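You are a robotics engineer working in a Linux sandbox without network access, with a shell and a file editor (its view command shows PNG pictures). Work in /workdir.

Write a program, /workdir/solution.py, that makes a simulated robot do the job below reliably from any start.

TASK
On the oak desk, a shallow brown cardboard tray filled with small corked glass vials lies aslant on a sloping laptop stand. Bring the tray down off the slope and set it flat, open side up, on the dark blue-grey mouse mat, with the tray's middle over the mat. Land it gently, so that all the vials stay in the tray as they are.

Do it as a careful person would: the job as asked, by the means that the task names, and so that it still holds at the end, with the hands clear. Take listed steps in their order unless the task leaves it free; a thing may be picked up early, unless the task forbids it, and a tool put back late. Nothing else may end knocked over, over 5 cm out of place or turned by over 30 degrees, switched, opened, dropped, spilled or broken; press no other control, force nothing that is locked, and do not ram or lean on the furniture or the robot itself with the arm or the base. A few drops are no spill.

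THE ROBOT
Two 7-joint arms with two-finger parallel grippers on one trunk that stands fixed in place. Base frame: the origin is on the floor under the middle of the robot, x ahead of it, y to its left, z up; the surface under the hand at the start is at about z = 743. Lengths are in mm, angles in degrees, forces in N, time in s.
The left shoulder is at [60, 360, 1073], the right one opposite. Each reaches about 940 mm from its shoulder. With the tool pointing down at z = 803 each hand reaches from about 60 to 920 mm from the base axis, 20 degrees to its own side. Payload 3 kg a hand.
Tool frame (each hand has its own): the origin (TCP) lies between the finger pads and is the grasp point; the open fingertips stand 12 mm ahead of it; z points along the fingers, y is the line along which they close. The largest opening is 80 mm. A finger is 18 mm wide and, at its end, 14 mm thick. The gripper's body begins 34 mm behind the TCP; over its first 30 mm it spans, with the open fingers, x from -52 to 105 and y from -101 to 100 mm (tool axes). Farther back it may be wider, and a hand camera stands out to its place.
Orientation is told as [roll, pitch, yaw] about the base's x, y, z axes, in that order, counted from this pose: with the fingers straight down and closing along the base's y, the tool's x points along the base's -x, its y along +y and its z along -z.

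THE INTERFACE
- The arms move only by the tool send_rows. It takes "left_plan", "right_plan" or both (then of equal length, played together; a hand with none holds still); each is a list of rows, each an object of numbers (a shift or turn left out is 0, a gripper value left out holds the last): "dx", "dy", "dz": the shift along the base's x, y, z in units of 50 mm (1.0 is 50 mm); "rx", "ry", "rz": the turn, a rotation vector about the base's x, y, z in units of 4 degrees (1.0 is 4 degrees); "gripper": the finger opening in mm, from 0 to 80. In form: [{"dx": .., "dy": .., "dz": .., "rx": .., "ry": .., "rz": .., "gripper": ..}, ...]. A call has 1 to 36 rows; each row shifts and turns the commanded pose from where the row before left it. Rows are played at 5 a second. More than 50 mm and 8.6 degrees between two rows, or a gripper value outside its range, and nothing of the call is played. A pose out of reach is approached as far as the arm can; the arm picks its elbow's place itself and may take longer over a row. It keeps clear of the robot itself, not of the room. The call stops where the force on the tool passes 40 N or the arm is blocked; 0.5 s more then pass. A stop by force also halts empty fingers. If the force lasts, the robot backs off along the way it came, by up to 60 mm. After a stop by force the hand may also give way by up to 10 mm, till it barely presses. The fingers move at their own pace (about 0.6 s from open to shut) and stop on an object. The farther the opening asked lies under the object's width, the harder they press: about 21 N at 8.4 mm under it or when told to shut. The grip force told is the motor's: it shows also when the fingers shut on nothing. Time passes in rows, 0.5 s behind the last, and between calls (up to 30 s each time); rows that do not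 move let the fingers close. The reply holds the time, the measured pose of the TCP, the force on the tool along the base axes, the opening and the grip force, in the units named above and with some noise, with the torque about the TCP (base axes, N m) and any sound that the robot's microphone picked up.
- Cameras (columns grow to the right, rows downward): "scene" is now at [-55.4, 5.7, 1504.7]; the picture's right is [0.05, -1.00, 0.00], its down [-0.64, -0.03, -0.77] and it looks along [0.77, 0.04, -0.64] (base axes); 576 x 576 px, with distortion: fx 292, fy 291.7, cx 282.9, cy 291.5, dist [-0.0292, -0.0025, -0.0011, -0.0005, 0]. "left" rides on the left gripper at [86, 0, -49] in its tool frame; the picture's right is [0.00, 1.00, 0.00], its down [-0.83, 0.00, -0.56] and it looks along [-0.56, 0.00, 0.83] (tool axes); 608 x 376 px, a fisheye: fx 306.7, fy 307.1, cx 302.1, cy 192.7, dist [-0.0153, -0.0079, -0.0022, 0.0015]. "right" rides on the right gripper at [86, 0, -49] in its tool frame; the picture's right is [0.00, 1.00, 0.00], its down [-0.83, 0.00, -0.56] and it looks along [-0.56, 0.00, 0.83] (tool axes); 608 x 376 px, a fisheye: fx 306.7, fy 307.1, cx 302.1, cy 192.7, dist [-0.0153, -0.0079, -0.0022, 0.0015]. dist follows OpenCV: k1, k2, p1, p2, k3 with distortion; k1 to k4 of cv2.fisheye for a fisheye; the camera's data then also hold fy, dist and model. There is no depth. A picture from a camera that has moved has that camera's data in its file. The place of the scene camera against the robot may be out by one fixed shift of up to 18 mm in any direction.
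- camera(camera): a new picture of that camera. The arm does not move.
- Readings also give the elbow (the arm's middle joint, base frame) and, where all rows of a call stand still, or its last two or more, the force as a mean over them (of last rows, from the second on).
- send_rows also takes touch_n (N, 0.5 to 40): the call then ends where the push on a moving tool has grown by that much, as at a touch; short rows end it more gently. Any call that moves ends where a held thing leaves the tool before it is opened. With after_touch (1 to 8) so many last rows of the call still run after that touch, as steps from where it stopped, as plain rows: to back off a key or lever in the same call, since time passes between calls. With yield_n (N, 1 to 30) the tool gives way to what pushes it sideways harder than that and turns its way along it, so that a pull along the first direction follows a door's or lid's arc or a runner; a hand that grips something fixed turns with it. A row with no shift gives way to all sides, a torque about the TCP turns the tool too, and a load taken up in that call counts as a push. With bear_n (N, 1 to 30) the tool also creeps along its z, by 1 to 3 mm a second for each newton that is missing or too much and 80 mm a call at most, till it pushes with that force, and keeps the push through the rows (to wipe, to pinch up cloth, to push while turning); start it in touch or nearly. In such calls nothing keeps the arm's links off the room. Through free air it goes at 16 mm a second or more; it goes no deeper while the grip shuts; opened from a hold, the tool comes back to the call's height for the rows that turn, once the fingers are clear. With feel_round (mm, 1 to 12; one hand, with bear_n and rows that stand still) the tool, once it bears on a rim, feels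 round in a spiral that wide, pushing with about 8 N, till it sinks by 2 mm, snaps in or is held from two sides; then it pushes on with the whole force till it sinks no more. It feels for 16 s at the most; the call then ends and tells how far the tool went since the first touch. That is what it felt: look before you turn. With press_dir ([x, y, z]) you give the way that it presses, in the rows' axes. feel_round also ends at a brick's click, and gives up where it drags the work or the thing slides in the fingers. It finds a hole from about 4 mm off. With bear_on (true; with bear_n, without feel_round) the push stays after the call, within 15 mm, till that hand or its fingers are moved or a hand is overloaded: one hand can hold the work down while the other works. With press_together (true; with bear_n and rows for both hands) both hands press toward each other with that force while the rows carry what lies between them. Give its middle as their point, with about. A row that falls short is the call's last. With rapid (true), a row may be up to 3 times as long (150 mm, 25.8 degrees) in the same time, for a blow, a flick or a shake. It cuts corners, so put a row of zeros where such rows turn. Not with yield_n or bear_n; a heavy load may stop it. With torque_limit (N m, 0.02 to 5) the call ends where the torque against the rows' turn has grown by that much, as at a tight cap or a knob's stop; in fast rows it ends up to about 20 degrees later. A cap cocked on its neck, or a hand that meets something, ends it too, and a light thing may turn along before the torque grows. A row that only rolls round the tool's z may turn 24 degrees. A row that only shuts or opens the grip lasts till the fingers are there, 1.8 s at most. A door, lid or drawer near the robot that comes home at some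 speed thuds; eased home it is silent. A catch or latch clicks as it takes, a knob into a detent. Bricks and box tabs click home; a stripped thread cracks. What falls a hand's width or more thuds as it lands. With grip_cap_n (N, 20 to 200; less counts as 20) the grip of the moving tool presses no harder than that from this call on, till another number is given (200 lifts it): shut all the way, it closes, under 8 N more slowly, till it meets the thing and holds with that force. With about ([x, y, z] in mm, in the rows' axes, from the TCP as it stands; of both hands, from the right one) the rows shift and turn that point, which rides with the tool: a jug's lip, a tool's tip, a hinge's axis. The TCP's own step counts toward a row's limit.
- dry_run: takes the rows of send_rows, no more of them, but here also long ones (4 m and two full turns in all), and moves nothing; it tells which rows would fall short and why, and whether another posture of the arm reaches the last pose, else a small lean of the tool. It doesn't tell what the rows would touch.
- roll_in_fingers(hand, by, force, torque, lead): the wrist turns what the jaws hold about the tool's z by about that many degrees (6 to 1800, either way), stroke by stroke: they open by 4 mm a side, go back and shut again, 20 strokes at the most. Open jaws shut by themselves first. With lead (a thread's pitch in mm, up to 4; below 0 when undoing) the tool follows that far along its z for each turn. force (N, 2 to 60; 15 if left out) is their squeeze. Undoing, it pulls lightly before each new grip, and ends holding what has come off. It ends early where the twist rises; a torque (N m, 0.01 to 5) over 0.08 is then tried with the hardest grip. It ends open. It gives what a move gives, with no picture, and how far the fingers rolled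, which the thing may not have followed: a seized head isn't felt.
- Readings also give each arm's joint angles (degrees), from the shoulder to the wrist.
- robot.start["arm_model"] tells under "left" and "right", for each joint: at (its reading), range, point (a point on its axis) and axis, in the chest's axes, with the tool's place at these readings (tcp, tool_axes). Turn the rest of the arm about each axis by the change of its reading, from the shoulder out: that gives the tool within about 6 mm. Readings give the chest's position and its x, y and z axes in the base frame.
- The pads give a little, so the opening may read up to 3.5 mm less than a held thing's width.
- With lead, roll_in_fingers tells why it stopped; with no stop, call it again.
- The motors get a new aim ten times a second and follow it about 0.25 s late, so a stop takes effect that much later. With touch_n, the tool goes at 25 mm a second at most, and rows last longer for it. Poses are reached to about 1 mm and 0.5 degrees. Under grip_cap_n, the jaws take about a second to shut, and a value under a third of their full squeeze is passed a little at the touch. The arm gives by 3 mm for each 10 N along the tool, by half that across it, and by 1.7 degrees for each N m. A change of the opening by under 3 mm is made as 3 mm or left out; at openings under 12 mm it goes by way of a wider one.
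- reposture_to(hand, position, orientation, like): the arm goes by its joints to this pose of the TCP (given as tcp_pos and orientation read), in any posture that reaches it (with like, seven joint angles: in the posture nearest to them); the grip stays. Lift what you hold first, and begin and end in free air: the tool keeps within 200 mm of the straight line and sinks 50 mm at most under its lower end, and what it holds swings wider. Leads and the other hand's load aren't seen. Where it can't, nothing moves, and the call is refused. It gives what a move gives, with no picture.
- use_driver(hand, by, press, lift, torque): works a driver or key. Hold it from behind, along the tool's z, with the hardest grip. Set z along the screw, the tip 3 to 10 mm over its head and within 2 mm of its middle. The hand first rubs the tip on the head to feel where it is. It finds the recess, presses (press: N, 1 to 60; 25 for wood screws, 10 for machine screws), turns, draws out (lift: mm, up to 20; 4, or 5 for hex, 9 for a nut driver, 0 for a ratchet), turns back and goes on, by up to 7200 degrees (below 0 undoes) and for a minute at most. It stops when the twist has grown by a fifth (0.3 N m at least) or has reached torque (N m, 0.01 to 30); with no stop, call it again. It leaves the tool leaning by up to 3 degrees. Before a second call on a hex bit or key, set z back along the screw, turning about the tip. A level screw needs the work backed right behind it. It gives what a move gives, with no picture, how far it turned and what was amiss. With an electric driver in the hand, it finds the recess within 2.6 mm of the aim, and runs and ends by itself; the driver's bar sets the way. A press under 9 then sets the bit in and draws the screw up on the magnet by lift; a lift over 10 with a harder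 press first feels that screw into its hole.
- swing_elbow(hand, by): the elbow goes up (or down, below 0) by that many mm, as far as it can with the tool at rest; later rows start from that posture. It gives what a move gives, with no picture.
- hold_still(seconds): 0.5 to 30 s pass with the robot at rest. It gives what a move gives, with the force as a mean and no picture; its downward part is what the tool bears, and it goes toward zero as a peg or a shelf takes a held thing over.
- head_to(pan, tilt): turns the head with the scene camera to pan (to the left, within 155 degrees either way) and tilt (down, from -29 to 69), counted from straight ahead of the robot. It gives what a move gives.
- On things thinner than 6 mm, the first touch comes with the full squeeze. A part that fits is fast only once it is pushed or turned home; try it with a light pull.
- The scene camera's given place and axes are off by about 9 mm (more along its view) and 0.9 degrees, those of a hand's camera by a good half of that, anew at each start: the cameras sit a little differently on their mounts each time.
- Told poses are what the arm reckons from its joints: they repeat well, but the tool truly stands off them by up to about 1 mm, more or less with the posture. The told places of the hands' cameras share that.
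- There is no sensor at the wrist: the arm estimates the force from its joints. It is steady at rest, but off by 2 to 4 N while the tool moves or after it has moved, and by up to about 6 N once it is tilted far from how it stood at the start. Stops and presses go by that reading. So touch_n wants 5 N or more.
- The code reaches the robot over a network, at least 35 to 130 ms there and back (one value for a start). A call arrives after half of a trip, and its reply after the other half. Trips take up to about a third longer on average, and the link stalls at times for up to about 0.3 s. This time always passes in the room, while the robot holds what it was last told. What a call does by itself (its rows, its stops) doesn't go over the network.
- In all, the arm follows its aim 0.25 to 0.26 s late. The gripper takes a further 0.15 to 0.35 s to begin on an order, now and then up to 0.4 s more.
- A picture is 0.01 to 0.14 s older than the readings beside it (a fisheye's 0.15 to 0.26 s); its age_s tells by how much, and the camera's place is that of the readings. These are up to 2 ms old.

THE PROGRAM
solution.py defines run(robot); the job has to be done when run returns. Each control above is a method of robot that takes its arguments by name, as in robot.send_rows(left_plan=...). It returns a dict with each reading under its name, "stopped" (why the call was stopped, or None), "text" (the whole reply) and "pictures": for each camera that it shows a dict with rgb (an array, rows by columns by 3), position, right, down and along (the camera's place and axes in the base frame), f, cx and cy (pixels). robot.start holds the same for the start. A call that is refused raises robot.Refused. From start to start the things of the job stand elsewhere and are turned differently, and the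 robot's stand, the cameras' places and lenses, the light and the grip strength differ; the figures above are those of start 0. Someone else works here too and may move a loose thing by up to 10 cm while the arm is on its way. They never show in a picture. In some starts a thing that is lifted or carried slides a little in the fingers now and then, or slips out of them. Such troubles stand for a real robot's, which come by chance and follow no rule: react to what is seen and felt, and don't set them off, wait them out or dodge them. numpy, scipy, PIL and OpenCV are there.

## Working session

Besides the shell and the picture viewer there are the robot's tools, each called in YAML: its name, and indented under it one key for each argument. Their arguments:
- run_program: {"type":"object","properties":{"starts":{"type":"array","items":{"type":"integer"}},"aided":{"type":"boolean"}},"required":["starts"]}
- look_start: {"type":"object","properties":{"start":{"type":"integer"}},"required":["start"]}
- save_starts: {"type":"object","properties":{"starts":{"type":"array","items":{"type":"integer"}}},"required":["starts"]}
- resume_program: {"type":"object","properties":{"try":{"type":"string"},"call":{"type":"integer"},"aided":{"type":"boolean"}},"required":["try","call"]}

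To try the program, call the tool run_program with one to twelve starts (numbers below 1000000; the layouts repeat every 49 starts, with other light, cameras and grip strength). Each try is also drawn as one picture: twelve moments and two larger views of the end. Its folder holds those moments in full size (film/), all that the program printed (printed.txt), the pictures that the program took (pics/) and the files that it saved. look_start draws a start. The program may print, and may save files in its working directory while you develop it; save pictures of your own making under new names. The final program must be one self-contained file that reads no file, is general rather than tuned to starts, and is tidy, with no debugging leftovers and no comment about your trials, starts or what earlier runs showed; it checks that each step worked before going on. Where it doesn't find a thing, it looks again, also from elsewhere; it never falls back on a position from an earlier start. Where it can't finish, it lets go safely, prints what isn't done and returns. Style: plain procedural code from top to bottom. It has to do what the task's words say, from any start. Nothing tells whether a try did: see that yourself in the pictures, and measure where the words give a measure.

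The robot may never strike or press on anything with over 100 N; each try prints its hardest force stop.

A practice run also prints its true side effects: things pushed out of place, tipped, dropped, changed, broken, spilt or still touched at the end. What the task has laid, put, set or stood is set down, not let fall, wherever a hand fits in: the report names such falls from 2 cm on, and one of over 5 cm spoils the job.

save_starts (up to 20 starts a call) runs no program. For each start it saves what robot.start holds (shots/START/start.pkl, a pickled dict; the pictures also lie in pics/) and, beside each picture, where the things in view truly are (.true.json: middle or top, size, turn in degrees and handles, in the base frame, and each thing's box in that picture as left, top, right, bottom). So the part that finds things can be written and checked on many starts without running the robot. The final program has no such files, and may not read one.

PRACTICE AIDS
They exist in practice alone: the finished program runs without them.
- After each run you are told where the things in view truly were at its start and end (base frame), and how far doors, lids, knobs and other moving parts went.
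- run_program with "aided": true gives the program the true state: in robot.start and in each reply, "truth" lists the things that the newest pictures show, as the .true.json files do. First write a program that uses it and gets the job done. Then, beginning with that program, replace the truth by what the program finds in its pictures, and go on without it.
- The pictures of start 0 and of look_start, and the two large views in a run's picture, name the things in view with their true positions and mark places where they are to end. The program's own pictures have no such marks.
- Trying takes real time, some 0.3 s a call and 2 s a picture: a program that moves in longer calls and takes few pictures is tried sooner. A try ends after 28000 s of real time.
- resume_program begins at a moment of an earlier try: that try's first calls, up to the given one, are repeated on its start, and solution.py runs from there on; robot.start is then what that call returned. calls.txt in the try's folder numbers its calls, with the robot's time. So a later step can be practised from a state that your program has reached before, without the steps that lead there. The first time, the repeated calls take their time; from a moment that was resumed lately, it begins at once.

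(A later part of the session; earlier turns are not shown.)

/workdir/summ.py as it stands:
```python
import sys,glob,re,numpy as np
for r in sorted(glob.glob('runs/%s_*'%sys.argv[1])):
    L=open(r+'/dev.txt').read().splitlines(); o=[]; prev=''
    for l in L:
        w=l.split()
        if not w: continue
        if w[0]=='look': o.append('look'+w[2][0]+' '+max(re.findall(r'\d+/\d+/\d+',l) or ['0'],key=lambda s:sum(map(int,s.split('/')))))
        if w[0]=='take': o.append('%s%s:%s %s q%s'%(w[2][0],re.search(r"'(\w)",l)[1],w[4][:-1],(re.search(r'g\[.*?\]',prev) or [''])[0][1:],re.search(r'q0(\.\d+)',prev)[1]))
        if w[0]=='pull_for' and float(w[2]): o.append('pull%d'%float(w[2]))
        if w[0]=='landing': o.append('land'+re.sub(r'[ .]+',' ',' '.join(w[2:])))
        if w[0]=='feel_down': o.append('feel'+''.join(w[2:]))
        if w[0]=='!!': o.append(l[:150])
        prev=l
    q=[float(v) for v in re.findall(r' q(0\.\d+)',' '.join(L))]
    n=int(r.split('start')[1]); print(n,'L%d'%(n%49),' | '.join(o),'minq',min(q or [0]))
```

run_program:
  starts: [2034,2091,2019,23,990,987]
  aided: true

```text
start 2034: the program ran to its end; ended at 112 s after 55 calls; force stops 0; side effects: none; picture: runs/051_start2034/film.png
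truly, at the start (base frame, mm): cardboard tray middle [699.0, 302.0, 858.0], turned -128.0 degrees; mouse mat middle [438.0, 28.0, 749.0], turned 105.0 degrees; corked vial middle [633.0, 348.0, 850.0], turned -126.0 degrees; corked vial middle [661.0, 385.0, 850.0], turned -128.0 degrees; corked vial middle [604.0, 310.0, 850.0], turned -128.0 degrees; corked vial middle [691.0, 422.0, 850.0], turned -127.0 degrees; corked vial middle [575.0, 274.0, 850.0], turned -128.0 degrees; corked vial middle [696.0, 334.0, 860.0], turned -128.0 degrees; corked vial middle [667.0, 297.0, 860.0], turned -128.0 degrees; corked vial middle [638.0, 260.0, 860.0], turned -128.0 degrees; corked vial middle [725.0, 371.0, 861.0], turned -128.0 degrees; corked vial middle [719.0, 459.0, 850.0], turned -128.0 degrees; corked vial middle [609.0, 223.0, 860.0], turned -128.0 degrees; corked vial middle [754.0, 408.0, 861.0], turned -128.0 degrees; corked vial middle [720.0, 279.0, 870.0], turned -128.0 degrees; desk lamp shade middle [765.0, -282.0, 1061.0], turned to -0.0 degrees (shut -10.0, open 45.0)
truly, at the end (base frame, mm): cardboard tray middle [456.0, 15.0, 771.0], turned -138.0 degrees; mouse mat middle [438.0, 28.0, 749.0], turned 105.0 degrees; desk lamp upper arm middle [720.0, -372.0, 1117.0], turned to -0.0 degrees (shut -30.0, open 40.0)
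truly, parts that move: desk lamp shade turns from -10 (shut) to 45 (open) degrees: -0 at the start, -0 to -0 on the way, -0 at the end; desk lamp upper arm turns from -30 (shut) to 40 (open) degrees: -0 at the start, -0 to -0 on the way, -0 at the end
The tray lies flat on the mouse mat.

start 2091: the program ran to its end; ended at 129 s after 63 calls; force stops 0; side effects: none; picture: runs/051_start2091/film.png
truly, at the start (base frame, mm): cardboard tray middle [842.0, -357.0, 865.0], turned -180.0 degrees; mouse mat middle [434.0, -325.0, 756.0], turned 79.0 degrees; desk lamp shade middle [425.0, -771.0, 1069.0], turned to -0.0 degrees (shut -10.0, open 45.0); desk lamp lower arm middle [329.0, -792.0, 940.0], turned to -0.0 degrees (shut -30.0, open 20.0); wide monitor power button middle [544.0, -750.0, 871.0], slid to -0.0 (shut 0.0, open 3.0); desk lamp switch middle [359.0, -735.0, 792.0], turned to -0.0 degrees (shut 0.0, open 50.0); corked vial middle [736.0, -431.0, 885.0], turned -178.0 degrees; desk lamp middle [359.0, -792.0, 780.0], turned -180.0 degrees; corked vial middle [754.0, -459.0, 878.0], turned 173.0 degrees; computer mouse middle [668.0, -701.0, 775.0], turned 180.0 degrees; corked vial middle [754.0, -387.0, 877.0], turned -180.0 degrees; corked vial middle [780.0, -420.0, 883.0], turned 168.0 degrees; corked vial middle [737.0, -335.0, 868.0], turned -180.0 degrees; corked vial middle [752.0, -271.0, 856.0], turned -179.0 degrees; corked vial middle [797.0, -459.0, 878.0], turned 170.0 degrees; corked vial middle [796.0, -387.0, 877.0], turned -180.0 degrees
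truly, at the end (base frame, mm): cardboard tray middle [433.0, -327.0, 778.0], turned -150.0 degrees; mouse mat middle [434.0, -325.0, 756.0], turned 79.0 degrees; desk lamp upper arm middle [327.0, -792.0, 1125.0], turned to -0.0 degrees (shut -30.0, open 40.0); desk lamp shade middle [425.0, -771.0, 1069.0], turned to -0.0 degrees (shut -10.0, open 45.0)
truly, parts that move: desk lamp shade turns from -10 (shut) to 45 (open) degrees: -0 at the start, -0 to -0 on the way, -0 at the end; desk lamp lower arm turns from -30 (shut) to 20 (open) degrees: -0 at the start, -0 to -0 on the way, -0 at the end; wide monitor power button slides from 0 (shut) to 3 (open) mm: -0 at the start, -0 to -0 on the way, -0 at the end; desk lamp switch turns from 0 (shut) to 50 (open) degrees: -0 at the start, -0 to -0 on the way, -0 at the end; desk lamp upper arm turns from -30 (shut) to 40 (open) degrees: -0 at the start, -0 to -0 on the way, -0 at the end
The tray lies flat on the mouse mat.

start 2019: the program ran to its end; ended at 125 s after 63 calls; force stops 0; side effects: none; picture: runs/051_start2019/film.png
truly, at the start (base frame, mm): cardboard tray middle [728.0, 169.0, 852.0], turned -94.0 degrees; mouse mat middle [753.0, -184.0, 744.0], turned 3.0 degrees; corked vial middle [655.0, 259.0, 844.0], turned -93.0 degrees; corked vial middle [651.0, 214.0, 844.0], turned -93.0 degrees; corked vial middle [711.0, 237.0, 854.0], turned -94.0 degrees; corked vial middle [708.0, 192.0, 854.0], turned -94.0 degrees; corked vial middle [658.0, 303.0, 844.0], turned -93.0 degrees; corked vial middle [648.0, 170.0, 844.0], turned -93.0 degrees; corked vial middle [714.0, 281.0, 854.0], turned -94.0 degrees; corked vial middle [704.0, 148.0, 854.0], turned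 -94.0 degrees; corked vial middle [765.0, 251.0, 864.0], turned -94.0 degrees; corked vial middle [761.0, 206.0, 864.0], turned -94.0 degrees; corked vial middle [645.0, 126.0, 844.0], turned -93.0 degrees; corked vial middle [768.0, 295.0, 864.0], turned -94.0 degrees; corked vial middle [758.0, 162.0, 864.0], turned -94.0 degrees; corked vial middle [701.0, 104.0, 854.0], turned -94.0 degrees
truly, at the end (base frame, mm): cardboard tray middle [753.0, -181.0, 764.0], turned -94.0 degrees
The tray lies flat on the mouse mat.

start 23: the program ran to its end; ended at 124 s after 65 calls; force stops 0; side effects: none; picture: runs/051_start23/film.png
truly, at the start (base frame, mm): cardboard tray middle [877.0, -172.0, 864.0], turned -174.0 degrees; mouse mat middle [572.0, -145.0, 755.0], turned -90.0 degrees; desk lamp shade middle [503.0, -626.0, 1068.0], turned to -0.0 degrees (shut -10.0, open 45.0); corked vial middle [762.0, -255.0, 885.0], turned -168.0 degrees; desk lamp upper arm middle [407.0, -656.0, 1124.0], turned to -0.0 degrees (shut -30.0, open 40.0); desk lamp lower arm middle [410.0, -655.0, 939.0], turned to -0.0 degrees (shut -30.0, open 20.0); wide monitor power button middle [619.0, -592.0, 870.0], slid to -0.0 (shut 0.0, open 3.0); desk lamp switch middle [434.0, -596.0, 792.0], turned to -0.0 degrees (shut 0.0, open 50.0); corked vial middle [767.0, -110.0, 859.0], turned -174.0 degrees; corked vial middle [753.0, -163.0, 868.0], turned -174.0 degrees; corked vial middle [778.0, -211.0, 877.0], turned -174.0 degrees; corked vial middle [789.0, -276.0, 877.0], turned -180.0 degrees; corked vial middle [812.0, -242.0, 883.0], turned -173.0 degrees; corked vial middle [816.0, -105.0, 859.0], turned -174.0 degrees; corked vial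 middle [802.0, -158.0, 868.0], turned -174.0 degrees; corked vial middle [826.0, -206.0, 877.0], turned -174.0 degrees
truly, at the end (base frame, mm): cardboard tray middle [513.0, -90.0, 777.0], turned -174.0 degrees; desk lamp upper arm middle [407.0, -656.0, 1124.0], turned to -0.0 degrees (shut -30.0, open 40.0); desk lamp shade middle [503.0, -626.0, 1068.0], turned to -0.0 degrees (shut -10.0, open 45.0); desk lamp lower arm middle [410.0, -655.0, 939.0], turned to -0.0 degrees (shut -30.0, open 20.0)
truly, parts that move: desk lamp shade turns from -10 (shut) to 45 (open) degrees: -0 at the start, -0 to -0 on the way, -0 at the end; desk lamp upper arm turns from -30 (shut) to 40 (open) degrees: -0 at the start, -0 to -0 on the way, -0 at the end; desk lamp lower arm turns from -30 (shut) to 20 (open) degrees: -0 at the start, -0 to -0 on the way, -0 at the end; wide monitor power button slides from 0 (shut) to 3 (open) mm: -0 at the start, -0 to -0 on the way, -0 at the end; desk lamp switch turns from 0 (shut) to 50 (open) degrees: -0 at the start, -0 to -0 on the way, -0 at the end
The tray lies flat on the mouse mat.

start 990: the program ran to its end; ended at 154 s after 76 calls; force stops 0; side effects: none; picture: runs/051_start990/film.png
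truly, at the start (base frame, mm): cardboard tray middle [728.0, 169.0, 852.0], turned -94.0 degrees; mouse mat middle [753.0, -184.0, 744.0], turned 4.0 degrees; corked vial middle [655.0, 259.0, 844.0], turned -93.0 degrees; corked vial middle [658.0, 303.0, 844.0], turned -93.0 degrees; corked vial middle [651.0, 215.0, 844.0], turned -93.0 degrees; corked vial middle [714.0, 281.0, 854.0], turned -94.0 degrees; corked vial middle [711.0, 237.0, 854.0], turned -94.0 degrees; corked vial middle [707.0, 193.0, 854.0], turned -94.0 degrees; corked vial middle [648.0, 170.0, 844.0], turned -93.0 degrees; corked vial middle [765.0, 251.0, 864.0], turned -94.0 degrees; corked vial middle [768.0, 295.0, 864.0], turned -94.0 degrees; corked vial middle [761.0, 206.0, 864.0], turned -94.0 degrees; corked vial middle [704.0, 148.0, 854.0], turned -94.0 degrees; corked vial middle [645.0, 126.0, 844.0], turned -93.0 degrees; corked vial middle [805.0, 276.0, 871.0], turned -76.0 degrees; corked vial middle [801.0, 232.0, 871.0], turned -76.0 degrees
truly, at the end (base frame, mm): cardboard tray middle [752.0, -183.0, 764.0], turned -94.0 degrees
The tray lies flat on the mouse mat.

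start 987: the program ran to its end; ended at 135 s after 68 calls; force stops 0; side effects: vial was pushed out of place; picture: runs/051_start987/film.png
truly, at the start (base frame, mm): cardboard tray middle [942.0, -251.0, 856.0], turned -174.0 degrees; mouse mat middle [520.0, -303.0, 747.0], turned -11.0 degrees; desk lamp shade middle [568.0, -705.0, 1059.0], turned to -0.0 degrees (shut -10.0, open 45.0); desk lamp upper arm middle [473.0, -735.0, 1115.0], turned to -0.0 degrees (shut -30.0, open 40.0); desk lamp lower arm middle [475.0, -735.0, 930.0], turned to -0.0 degrees (shut -30.0, open 20.0); desk lamp switch middle [499.0, -676.0, 783.0], turned to -0.0 degrees (shut 0.0, open 50.0); wide monitor power button middle [685.0, -672.0, 861.0], slid to -0.0 (shut 0.0, open 3.0); corked vial middle [805.0, -305.0, 858.0], turned -141.0 degrees; corked vial middle [832.0, -186.0, 851.0], turned -176.0 degrees
truly, at the end (base frame, mm): cardboard tray middle [520.0, -305.0, 768.0], turned -169.0 degrees; desk lamp upper arm middle [473.0, -735.0, 1115.0], turned to -0.0 degrees (shut -30.0, open 40.0); desk lamp shade middle [568.0, -705.0, 1059.0], turned to -0.0 degrees (shut -10.0, open 45.0)
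truly, parts that move: desk lamp shade turns from -10 (shut) to 45 (open) degrees: -0 at the start, -0 to -0 on the way, -0 at the end; desk lamp upper arm turns from -30 (shut) to 40 (open) degrees: -0 at the start, -0 to -0 on the way, -0 at the end; desk lamp lower arm turns from -30 (shut) to 20 (open) degrees: -0 at the start, -0 to -0 on the way, -0 at the end; desk lamp switch turns from 0 (shut) to 50 (open) degrees: -0 at the start, -0 to -0 on the way, -0 at the end; wide monitor power button slides from 0 (shut) to 3 (open) mm: -0 at the start, -0 to -0 on the way, -0 at the end
The tray lies flat on the mouse mat.
```

```bash
cd /workdir && python summ.py 051
```

```text
2019 L10 lookT 81/67/75 | rs:74 [-0.5  0.2] q.78 | ll:-52 [1.  0.4] q.71 | land[0 0 ] spin 0 | feel[(2.0,4,68),(0.5,8,97)] minq 0.7
2034 L25 lookT 67/61/69 | rs:143 [0.2 0.8] q.78 | ll:-121 [0.1 2. ] q.63 | land[-0 20 ] spin -10 | feel[(5.9,2,156),(-0.5,7,163)] minq 0.63
2091 L33 lookT 72/68/68 | rs:142 [-0.6  0.2] q.75 | pull236 | ll:-104 [ 0.6 -0.6] q.65 | land[0 0 ] spin 30 | feel[(1.2,7,162),(-1.5,7,123)] minq 0.65
23 L23 lookT 75/74/70 | rs:135 [-0.4 -1.2] q.74 | pull184 | ll:-113 [-1.  -1.8] q.73 | land[ 50 -60 ] spin 0 | feel[(6.9,6,168),(-5.6,4,117)] minq 0.68
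987 L7 lookT 67/78/75 | rs:134 [-0.4  2.2] q.76 | pull256 | ll:-96 [0.3 0.5] q.71 | land[0 0 ] spin 5 | feel[(-0.0,6,165),(0.4,7,96)] minq 0.66
990 L10 lookF 74/74/75 | lookT 73/66/74 | rs:75 [0.4 0.7] q.81 | ll:-53 [-1.   1.6] q.61 | land[0 0 ] spin 0 | feel[(0.3,6,68),(0.3,9,97)] minq 0.61
```

```bash
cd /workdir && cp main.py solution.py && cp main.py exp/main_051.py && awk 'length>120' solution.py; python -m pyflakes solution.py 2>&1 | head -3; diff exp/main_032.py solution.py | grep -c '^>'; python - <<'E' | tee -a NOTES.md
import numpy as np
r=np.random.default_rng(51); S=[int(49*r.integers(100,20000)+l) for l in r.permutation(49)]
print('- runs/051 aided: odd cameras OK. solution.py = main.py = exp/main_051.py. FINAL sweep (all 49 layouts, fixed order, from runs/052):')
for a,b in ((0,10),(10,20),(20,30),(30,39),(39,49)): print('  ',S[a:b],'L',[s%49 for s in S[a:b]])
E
```

```text
python3.13: No module named pyflakes
71
- runs/051 aided: odd cameras OK. solution.py = main.py = exp/main_051.py. FINAL sweep (all 49 layouts, fixed order, from runs/052):
   [203678, 547085, 147676, 631880, 735257, 837984, 508100, 37543, 874908, 736993] L [34, 0, 39, 25, 12, 35, 19, 9, 13, 33]
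   [450904, 369290, 130772, 247920, 95872, 113676, 435675, 530272, 316718, 693404] L [6, 26, 40, 29, 28, 45, 16, 43, 31, 5]
   [439982, 979743, 515904, 307679, 741759, 962845, 858743, 518736, 731709, 877519] L [11, 37, 32, 8, 46, 44, 18, 22, 41, 27]
   [760838, 93147, 764372, 59993, 156899, 432988, 834827, 26851, 250609] L [15, 47, 21, 17, 1, 24, 14, 48, 23]
   [304375, 844620, 34156, 580768, 803071, 641795, 83743, 64661, 544428, 159303] L [36, 7, 3, 20, 10, 42, 2, 30, 38, 4]
```

run_program:
  starts: [203678,547085,147676,631880,735257,837984,508100,37543,874908,736993]

```text
start 203678: the program ran to its end; ended at 149 s after 77 calls; force stops 0; side effects: none; picture: runs/052_start203678/film.png
truly, at the start (base frame, mm): cardboard tray middle [831.0, 300.0, 863.0], turned -137.0 degrees; mouse mat middle [494.0, 36.0, 755.0], turned 148.0 degrees; desk lamp shade middle [809.0, -288.0, 1068.0], turned to -0.0 degrees (shut -10.0, open 45.0); desk lamp upper arm middle [751.0, -370.0, 1123.0], turned to -0.0 degrees (shut -30.0, open 40.0); desk lamp lower arm middle [753.0, -368.0, 938.0], turned to -0.0 degrees (shut -30.0, open 20.0); corked vial middle [714.0, 296.0, 857.0], turned -137.0 degrees; desk lamp switch middle [736.0, -306.0, 791.0], turned to -0.0 degrees (shut 0.0, open 50.0); corked vial middle [745.0, 324.0, 857.0], turned -137.0 degrees; corked vial middle [739.0, 245.0, 866.0], turned -137.0 degrees; corked vial middle [769.0, 274.0, 866.0], turned -137.0 degrees; corked vial middle [775.0, 353.0, 857.0], turned -137.0 degrees; corked vial middle [800.0, 302.0, 866.0], turned -137.0 degrees; desk lamp middle [775.0, -347.0, 778.0], turned -137.0 degrees; corked vial middle [787.0, 218.0, 876.0], turned -137.0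 degrees; corked vial middle [804.0, 173.0, 884.0], turned -133.0 degrees
truly, at the end (base frame, mm): cardboard tray middle [494.0, 35.0, 776.0], turned -136.0 degrees; mouse mat middle [494.0, 36.0, 755.0], turned 148.0 degrees
truly, parts that move: desk lamp shade turns from -10 (shut) to 45 (open) degrees: -0 at the start, -0 to -0 on the way, -0 at the end; desk lamp upper arm turns from -30 (shut) to 40 (open) degrees: -0 at the start, -0 to -0 on the way, -0 at the end; desk lamp lower arm turns from -30 (shut) to 20 (open) degrees: -0 at the start, -0 to -0 on the way, -0 at the end; desk lamp switch turns from 0 (shut) to 50 (open) degrees: -0 at the start, -0 to -0 on the way, -0 at the end
The tray lies flat on the mouse mat.

start 547085: the program ran to its end; ended at 137 s after 69 calls; force stops 0; side effects: none; picture: runs/052_start547085/film.png
truly, at the start (base frame, mm): cardboard tray middle [754.0, 335.0, 853.0], turned -129.0 degrees; mouse mat middle [628.0, 34.0, 744.0], turned -113.0 degrees; corked vial middle [608.0, 332.0, 828.0], turned -128.0 degrees; corked vial middle [648.0, 289.0, 838.0], turned -154.0 degrees; corked vial middle [637.0, 368.0, 828.0], turned -128.0 degrees; corked vial middle [677.0, 325.0, 838.0], turned -154.0 degrees; corked vial middle [713.0, 242.0, 867.0], turned -129.0 degrees; corked vial middle [667.0, 405.0, 828.0], turned -133.0 degrees; corked vial middle [716.0, 314.0, 845.0], turned -164.0 degrees; corked vial middle [704.0, 364.0, 838.0], turned -155.0 degrees; corked vial middle [734.0, 259.0, 854.0], turned -123.0 degrees; corked vial middle [732.0, 200.0, 874.0], turned -120.0 degrees; corked vial middle [693.0, 447.0, 827.0], turned -131.0 degrees; corked vial middle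 [753.0, 348.0, 846.0], turned -152.0 degrees; corked vial middle [736.0, 397.0, 838.0], turned -155.0 degrees; corked vial middle [766.0, 298.0, 854.0], turned -133.0 degrees
truly, at the end (base frame, mm): cardboard tray middle [608.0, 24.0, 765.0], turned -128.0 degrees
truly, parts that move: desk lamp switch turns from 0 (shut) to 50 (open) degrees: -0 at the start, -0 to -0 on the way, -0 at the end; desk lamp lower arm turns from -30 (shut) to 20 (open) degrees: -0 at the start, -0 to -0 on the way, -0 at the end
The tray lies flat on the mouse mat.

start 147676: the program ran to its end; ended at 141 s after 75 calls; force stops 0; side effects: none; picture: runs/052_start147676/film.png
truly, at the start (base frame, mm): cardboard tray middle [771.0, 314.0, 862.0], turned -131.0 degrees; mouse mat middle [565.0, -45.0, 753.0], turned 117.0 degrees; desk lamp shade middle [808.0, -272.0, 1066.0], turned to -0.0 degrees (shut -10.0, open 45.0); corked vial middle [644.0, 290.0, 855.0], turned -130.0 degrees; corked vial middle [676.0, 327.0, 855.0], turned -130.0 degrees; desk lamp upper arm middle [759.0, -360.0, 1121.0], turned to -0.0 degrees (shut -30.0, open 40.0); corked vial middle [707.0, 363.0, 855.0], turned -130.0 degrees; corked vial middle [675.0, 238.0, 865.0], turned -131.0 degrees; corked vial middle [706.0, 275.0, 865.0], turned -131.0 degrees; corked vial middle [738.0, 399.0, 854.0], turned -130.0 degrees; corked vial middle [738.0, 311.0, 865.0], turned -131.0 degrees; desk lamp lower arm middle [761.0, -358.0, 936.0], turned to -0.0 degrees (shut -30.0, open 20.0); corked vial middle [769.0, 347.0, 865.0], turned -131.0 degrees; corked vial middle [769.0, 435.0, 854.0], turned -131.0 degrees; wide monitor power button middle [871.0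, -168.0, 867.0], slid to -0.0 (shut 0.0, open 3.0); corked vial middle [728.0, 218.0, 874.0], turned -131.0 degrees
truly, at the end (base frame, mm): cardboard tray middle [565.0, -43.0, 774.0], turned -130.0 degrees; mouse mat middle [565.0, -44.0, 753.0], turned 117.0 degrees
truly, parts that move: desk lamp shade turns from -10 (shut) to 45 (open) degrees: -0 at the start, -0 to -0 on the way, -0 at the end; desk lamp upper arm turns from -30 (shut) to 40 (open) degrees: -0 at the start, -0 to -0 on the way, -0 at the end; desk lamp lower arm turns from -30 (shut) to 20 (open) degrees: -0 at the start, -0 to -0 on the way, -0 at the end; wide monitor power button slides from 0 (shut) to 3 (open) mm: -0 at the start, -0 to -0 on the way, -0 at the end; desk lamp switch turns from 0 (shut) to 50 (open) degrees: -0 at the start, -0 to -0 on the way, -0 at the end; inkjet printer power button slides from 0 (shut) to 3 (open) mm: -0 at the start, -0 to -0 on the way, -0 at the end
The tray lies flat on the mouse mat.

start 631880: the program ran to its end; ended at 121 s after 64 calls; force stops 0; side effects: none; picture: runs/052_start631880/film.png
truly, at the start (base frame, mm): cardboard tray middle [699.0, 302.0, 858.0], turned -128.0 degrees; mouse mat middle [438.0, 28.0, 749.0], turned 105.0 degrees; corked vial middle [575.0, 274.0, 850.0], turned -128.0 degrees; desk lamp shade middle [765.0, -282.0, 1061.0], turned to -0.0 degrees (shut -10.0, open 45.0); corked vial middle [604.0, 311.0, 850.0], turned -128.0 degrees; corked vial middle [633.0, 348.0, 850.0], turned -126.0 degrees; corked vial middle [609.0, 223.0, 860.0], turned -128.0 degrees; wide monitor power button middle [822.0, -176.0, 863.0], slid to -0.0 (shut 0.0, open 3.0); corked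 vial middle [638.0, 260.0, 860.0], turned -128.0 degrees; corked vial middle [683.0, 162.0, 878.0], turned -126.0 degrees; corked vial middle [661.0, 385.0, 850.0], turned -130.0 degrees; desk lamp lower arm middle [722.0, -370.0, 932.0], turned to -0.0 degrees (shut -30.0, open 20.0); desk lamp upper arm middle [720.0, -372.0, 1117.0], turned to -0.0 degrees (shut -30.0, open 40.0); corked vial middle [667.0, 297.0, 860.0], turned -128.0 degrees; corked vial middle [721.0, 166.0, 872.0], turned -136.0 degrees; desk lamp switch middle [696.0, -312.0, 785.0], turned to -0.0 degrees (shut 0.0, open 50.0)
truly, at the end (base frame, mm): cardboard tray middle [456.0, 15.0, 771.0], turned -138.0 degrees; mouse mat middle [438.0, 28.0, 749.0], turned 105.0 degrees; desk lamp upper arm middle [720.0, -372.0, 1117.0], turned to -0.0 degrees (shut -30.0, open 40.0)
truly, parts that move: desk lamp shade turns from -10 (shut) to 45 (open) degrees: -0 at the start, -0 to -0 on the way, -0 at the end; wide monitor power button slides from 0 (shut) to 3 (open) mm: -0 at the start, -0 to -0 on the way, -0 at the end; desk lamp lower arm turns from -30 (shut) to 20 (open) degrees: -0 at the start, -0 to -0 on the way, -0 at the end; desk lamp upper arm turns from -30 (shut) to 40 (open) degrees: -0 at the start, -0 to -0 on the way, -0 at the end; desk lamp switch turns from 0 (shut) to 50 (open) degrees: -0 at the start, -0 to -0 on the way, -0 at the end
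The tray lies flat on the mouse mat.

start 735257: the program ran to its end; ended at 158 s after 72 calls; force stops 0; side effects: none; picture: runs/052_start735257/film.png
truly, at the start (base frame, mm): cardboard tray middle [924.0, -251.0, 856.0], turned -174.0 degrees; mouse mat middle [552.0, -261.0, 746.0], turned -41.0 degrees; desk lamp shade middle [548.0, -702.0, 1059.0], turned to -0.0 degrees (shut -10.0, open 45.0); corked vial middle [811.0, -327.0, 875.0], turned -166.0 degrees; desk lamp lower arm middle [454.0, -732.0, 930.0], turned to -0.0 degrees (shut -30.0, open 20.0); wide monitor power button middle [664.0, -670.0, 861.0], slid to -0.0 (shut 0.0, open 3.0); corked vial middle [838.0, -346.0, 866.0], turned 179.0 degrees; corked vial middle [827.0, -287.0, 868.0], turned -174.0 degrees; corked vial middle [804.0, -241.0, 859.0], turned -175.0 degrees; corked vial middle [858.0, -311.0, 873.0], turned -180.0 degrees; desk lamp switch middle [479.0, -673.0, 782.0], turned to -0.0 degrees (shut 0.0, open 50.0); corked vial middle [885.0, -342.0, 866.0], turned 179.0 degrees; corked vial middle [875.0, -283.0, 868.0], turned -174.0 degrees; corked vial middle [851.0, -237.0, 859.0], turned -175.0 degrees; corked vial middle [909.0, -310.0, 873.0], turned -164.0 degrees
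truly, at the end (base frame, mm): cardboard tray middle [554.0, -262.0, 768.0], turned -174.0 degrees; mouse mat middle [552.0, -260.0, 746.0], turned -41.0 degrees; desk lamp upper arm middle [452.0, -732.0, 1115.0], turned to -0.0 degrees (shut -30.0, open 40.0); desk lamp shade middle [548.0, -702.0, 1059.0], turned to -0.0 degrees (shut -10.0, open 45.0)
truly, parts that move: desk lamp shade turns from -10 (shut) to 45 (open) degrees: -0 at the start, -0 to -0 on the way, -0 at the end; desk lamp lower arm turns from -30 (shut) to 20 (open) degrees: -0 at the start, -0 to -0 on the way, -0 at the end; wide monitor power button slides from 0 (shut) to 3 (open) mm: -0 at the start, -0 to -0 on the way, -0 at the end; desk lamp switch turns from 0 (shut) to 50 (open) degrees: -0 at the start, -0 to -0 on the way, -0 at the end; desk lamp upper arm turns from -30 (shut) to 40 (open) degrees: -0 at the start, -0 to -0 on the way, -0 at the end
The tray lies flat on the mouse mat.

start 837984: the program ran to its end; ended at 143 s after 72 calls; force stops 0; side effects: none; picture: runs/052_start837984/film.png
truly, at the start (base frame, mm): cardboard tray middle [925.0, 320.0, 863.0], turned -141.0 degrees; mouse mat middle [609.0, -2.0, 754.0], turned 43.0 degrees; desk lamp shade middle [863.0, -265.0, 1066.0], turned to -0.0 degrees (shut -10.0, open 45.0); desk lamp upper arm middle [799.0, -343.0, 1122.0], turned to -0.0 degrees (shut -30.0, open 40.0); desk lamp lower arm middle [801.0, -341.0, 937.0], turned to -0.0 degrees (shut -30.0, open 20.0); corked vial middle [806.0, 317.0, 856.0], turned -144.0 degrees; wide monitor power button middle [941.0, -173.0, 868.0], slid to -0.0 (shut 0.0, open 3.0); corked vial middle [826.0, 265.0, 866.0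], turned -141.0 degrees; desk lamp switch middle [789.0, -279.0, 790.0], turned to -0.0 degrees (shut 0.0, open 50.0); corked vial middle [824.0, 373.0, 840.0], turned -145.0 degrees; corked vial middle [860.0, 294.0, 865.0], turned -141.0 degrees; corked vial middle [870.0, 239.0, 874.0], turned -141.0 degrees; corked vial middle [876.0, 372.0, 856.0], turned -143.0 degrees; corked vial middle [880.0, 198.0, 881.0], turned -133.0 degrees; corked vial middle [895.0, 321.0, 866.0], turned -141.0 degrees; desk lamp middle [824.0, -322.0, 777.0], turned -141.0 degrees
truly, at the end (base frame, mm): cardboard tray middle [609.0, -3.0, 776.0], turned -140.0 degrees
truly, parts that move: desk lamp shade turns from -10 (shut) to 45 (open) degrees: -0 at the start, -0 to -0 on the way, -0 at the end; desk lamp upper arm turns from -30 (shut) to 40 (open) degrees: -0 at the start, -0 to -0 on the way, -0 at the end; desk lamp lower arm turns from -30 (shut) to 20 (open) degrees: -0 at the start, -0 to -0 on the way, -0 at the end; wide monitor power button slides from 0 (shut) to 3 (open) mm: -0 at the start, -0 to -0 on the way, -0 at the end; desk lamp switch turns from 0 (shut) to 50 (open) degrees: -0 at the start, -0 to -0 on the way, -0 at the end
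The tray lies flat on the mouse mat.

start 508100: the program ran to its end; ended at 111 s after 57 calls; force stops 0; side effects: none; picture: runs/052_start508100/film.png
truly, at the start (base frame, mm): cardboard tray middle [756.0, 125.0, 861.0], turned -142.0 degrees; mouse mat middle [412.0, -101.0, 753.0], turned 9.0 degrees; corked vial middle [636.0, 123.0, 856.0], turned -142.0 degrees; corked vial middle [671.0, 151.0, 856.0], turned -142.0 degrees; desk lamp shade middle [682.0, -458.0, 1066.0], turned to -0.0 degrees (shut -10.0, open 45.0); corked vial middle [654.0, 70.0, 865.0], turned -142.0 degrees; corked vial middle [690.0, 98.0, 865.0], turned -142.0 degrees; corked vial middle [707.0, 179.0, 856.0], turned -142.0 degrees; wide monitor power button middle [762.0, -368.0, 868.0], slid to -0.0 (shut 0.0, open 3.0); corked vial middle [725.0, 126.0, 865.0], turned -142.0 degrees; corked vial middle [697.0, 44.0, 874.0], turned -142.0 degrees; corked vial middle [743.0, 207.0, 856.0], turned -142.0 degrees; corked vial middle [706.0, 1.0, 881.0], turned -135.0 degrees; corked vial middle [733.0, 73.0, 874.0], turned -142.0 degrees; corked vial middle [761.0, 155.0, 865.0], turned -142.0 degrees; corked vial middle [738.0, 1.0, 873.0], turned -146.0 degrees
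truly, at the end (base frame, mm): cardboard tray middle [436.0, -97.0, 774.0], turned -137.0 degrees; mouse mat middle [412.0, -100.0, 753.0], turned 9.0 degrees; desk lamp upper arm middle [617.0, -535.0, 1122.0], turned to -0.0 degrees (shut -30.0, open 40.0); desk lamp shade middle [682.0, -458.0, 1066.0], turned to -0.0 degrees (shut -10.0, open 45.0)
truly, parts that move: desk lamp shade turns from -10 (shut) to 45 (open) degrees: -0 at the start, -0 to -0 on the way, -0 at the end; wide monitor power button slides from 0 (shut) to 3 (open) mm: -0 at the start, -0 to -0 on the way, -0 at the end; desk lamp upper arm turns from -30 (shut) to 40 (open) degrees: -0 at the start, -0 to -0 on the way, -0 at the end
The tray lies flat on the mouse mat.

start 37543: the program ran to its end; ended at 127 s after 64 calls; force stops 0; side effects: none; picture: runs/052_start37543/film.png
truly, at the start (base frame, mm): cardboard tray middle [692.0, 295.0, 851.0], turned -129.0 degrees; mouse mat middle [432.0, 28.0, 741.0], turned 129.0 degrees; corked vial middle [635.0, 401.0, 826.0], turned -133.0 degrees; corked vial middle [606.0, 363.0, 826.0], turned -133.0 degrees; corked vial middle [663.0, 440.0, 826.0], turned -133.0 degrees; corked vial middle [575.0, 326.0, 826.0], turned -133.0 degrees; corked vial middle [700.0, 387.0, 850.0], turned -141.0 degrees; corked vial middle [684.0, 484.0, 824.0], turned -134.0 degrees; corked vial middle [544.0, 289.0, 826.0], turned -133.0 degrees; corked vial middle [690.0, 327.0, 856.0], turned -128.0 degrees; corked vial middle [660.0, 290.0, 856.0], turned -128.0 degrees; corked vial middle [726.0, 454.0, 833.0], turned 179.0 degrees; corked vial middle [630.0, 252.0, 856.0], turned -128.0 degrees; corked vial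 middle [725.0, 341.0, 845.0], turned -155.0 degrees; corked vial middle [707.0, 278.0, 864.0], turned -130.0 degrees; corked vial middle [600.0, 214.0, 856.0], turned -128.0 degrees
truly, at the end (base frame, mm): cardboard tray middle [464.0, 3.0, 764.0], turned -134.0 degrees; desk lamp upper arm middle [708.0, -379.0, 1110.0], turned to -0.0 degrees (shut -30.0, open 40.0)
truly, parts that move: desk lamp upper arm turns from -30 (shut) to 40 (open) degrees: -0 at the start, -0 to -0 on the way, -0 at the end
The tray lies flat on the mouse mat.

start 874908: the program ran to its end; ended at 118 s after 59 calls; force stops 0; side effects: none; picture: runs/052_start874908/film.png
truly, at the start (base frame, mm): cardboard tray middle [774.0, 176.0, 854.0], turned -141.0 degrees; mouse mat middle [512.0, -121.0, 745.0], turned 53.0 degrees; corked vial middle [634.0, 208.0, 829.0], turned -145.0 degrees; corked vial middle [669.0, 235.0, 829.0], turned -146.0 degrees; corked vial middle [648.0, 153.0, 838.0], turned -136.0 degrees; corked vial middle [681.0, 181.0, 838.0], turned -135.0 degrees; corked vial middle [706.0, 259.0, 830.0], turned -145.0 degrees; desk lamp shade middle [708.0, -409.0, 1058.0], turned to -0.0 degrees (shut -10.0, open 45.0); corked vial middle [740.0, 183.0, 857.0], turned -143.0 degrees; corked vial middle [739.0, 286.0, 830.0], turned -145.0 degrees; desk lamp upper arm middle [644.0, -486.0, 1114.0], turned to -0.0 degrees (shut -30.0, open 40.0); corked vial middle [720.0, 98.0, 867.0], turned -141.0 degrees; corked vial middle [776.0, 206.0, 858.0], turned -140.0 degrees; corked vial middle [754.0, 125.0, 867.0], turned -141.0 degrees; corked vial middle [780.0, 248.0, 840.0], turned -115.0 degrees; corked vial middle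 [770.0, 316.0, 829.0], turned -143.0 degrees
truly, at the end (base frame, mm): cardboard tray middle [513.0, -122.0, 767.0], turned -141.0 degrees; mouse mat middle [512.0, -121.0, 745.0], turned 53.0 degrees; desk lamp upper arm middle [644.0, -486.0, 1114.0], turned to -0.0 degrees (shut -30.0, open 40.0); desk lamp shade middle [708.0, -409.0, 1058.0], turned to -0.0 degrees (shut -10.0, open 45.0)
truly, parts that move: desk lamp shade turns from -10 (shut) to 45 (open) degrees: -0 at the start, -0 to -0 on the way, -0 at the end; desk lamp upper arm turns from -30 (shut) to 40 (open) degrees: -0 at the start, -0 to -0 on the way, -0 at the end; desk lamp lower arm turns from -30 (shut) to 20 (open) degrees: -0 at the start, -0 to -0 on the way, -0 at the end; desk lamp switch turns from 0 (shut) to 50 (open) degrees: -0 at the start, -0 to -0 on the way, -0 at the end
The tray lies flat on the mouse mat.

start 736993: the program ran to its end; ended at 137 s after 68 calls; force stops 0; side effects: none; picture: runs/052_start736993/film.png
truly, at the start (base frame, mm): cardboard tray middle [842.0, -357.0, 865.0], turned -180.0 degrees; mouse mat middle [434.0, -325.0, 756.0], turned 79.0 degrees; desk lamp shade middle [425.0, -771.0, 1069.0], turned to -0.0 degrees (shut -10.0, open 45.0); desk lamp upper arm middle [327.0, -792.0, 1125.0], turned to -0.0 degrees (shut -30.0, open 40.0); corked vial middle [752.0, -271.0, 856.0], turned -179.0 degrees; corked vial middle [737.0, -335.0, 868.0], turned -180.0 degrees; desk lamp lower arm middle [329.0, -792.0, 940.0], turned to -0.0 degrees (shut -30.0, open 20.0); corked vial middle [736.0, -431.0, 885.0], turned -178.0 degrees; corked vial middle [768.0, -306.0, 851.0], turned -158.0 degrees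; corked vial middle [795.0, -276.0, 857.0], turned -178.0 degrees; corked vial middle [754.0, -387.0, 877.0], turned -180.0 degrees; corked vial middle [754.0, -459.0, 878.0], turned 173.0 degrees; wide monitor power button middle [544.0, -750.0, 871.0], slid to -0.0 (shut 0.0, open 3.0)
truly, at the end (base frame, mm): cardboard tray middle [434.0, -326.0, 778.0], turned -150.0 degrees; mouse mat middle [434.0, -325.0, 756.0], turned 79.0 degrees; desk lamp upper arm middle [327.0, -792.0, 1125.0], turned to -0.0 degrees (shut -30.0, open 40.0); desk lamp shade middle [425.0, -771.0, 1069.0], turned to -0.0 degrees (shut -10.0, open 45.0)
truly, parts that move: desk lamp shade turns from -10 (shut) to 45 (open) degrees: -0 at the start, -0 to -0 on the way, -0 at the end; desk lamp upper arm turns from -30 (shut) to 40 (open) degrees: -0 at the start, -0 to -0 on the way, -0 at the end; desk lamp lower arm turns from -30 (shut) to 20 (open) degrees: -0 at the start, -0 to -0 on the way, -0 at the end; wide monitor power button slides from 0 (shut) to 3 (open) mm: -0 at the start, -0 to -0 on the way, -0 at the end
The tray lies flat on the mouse mat.
```

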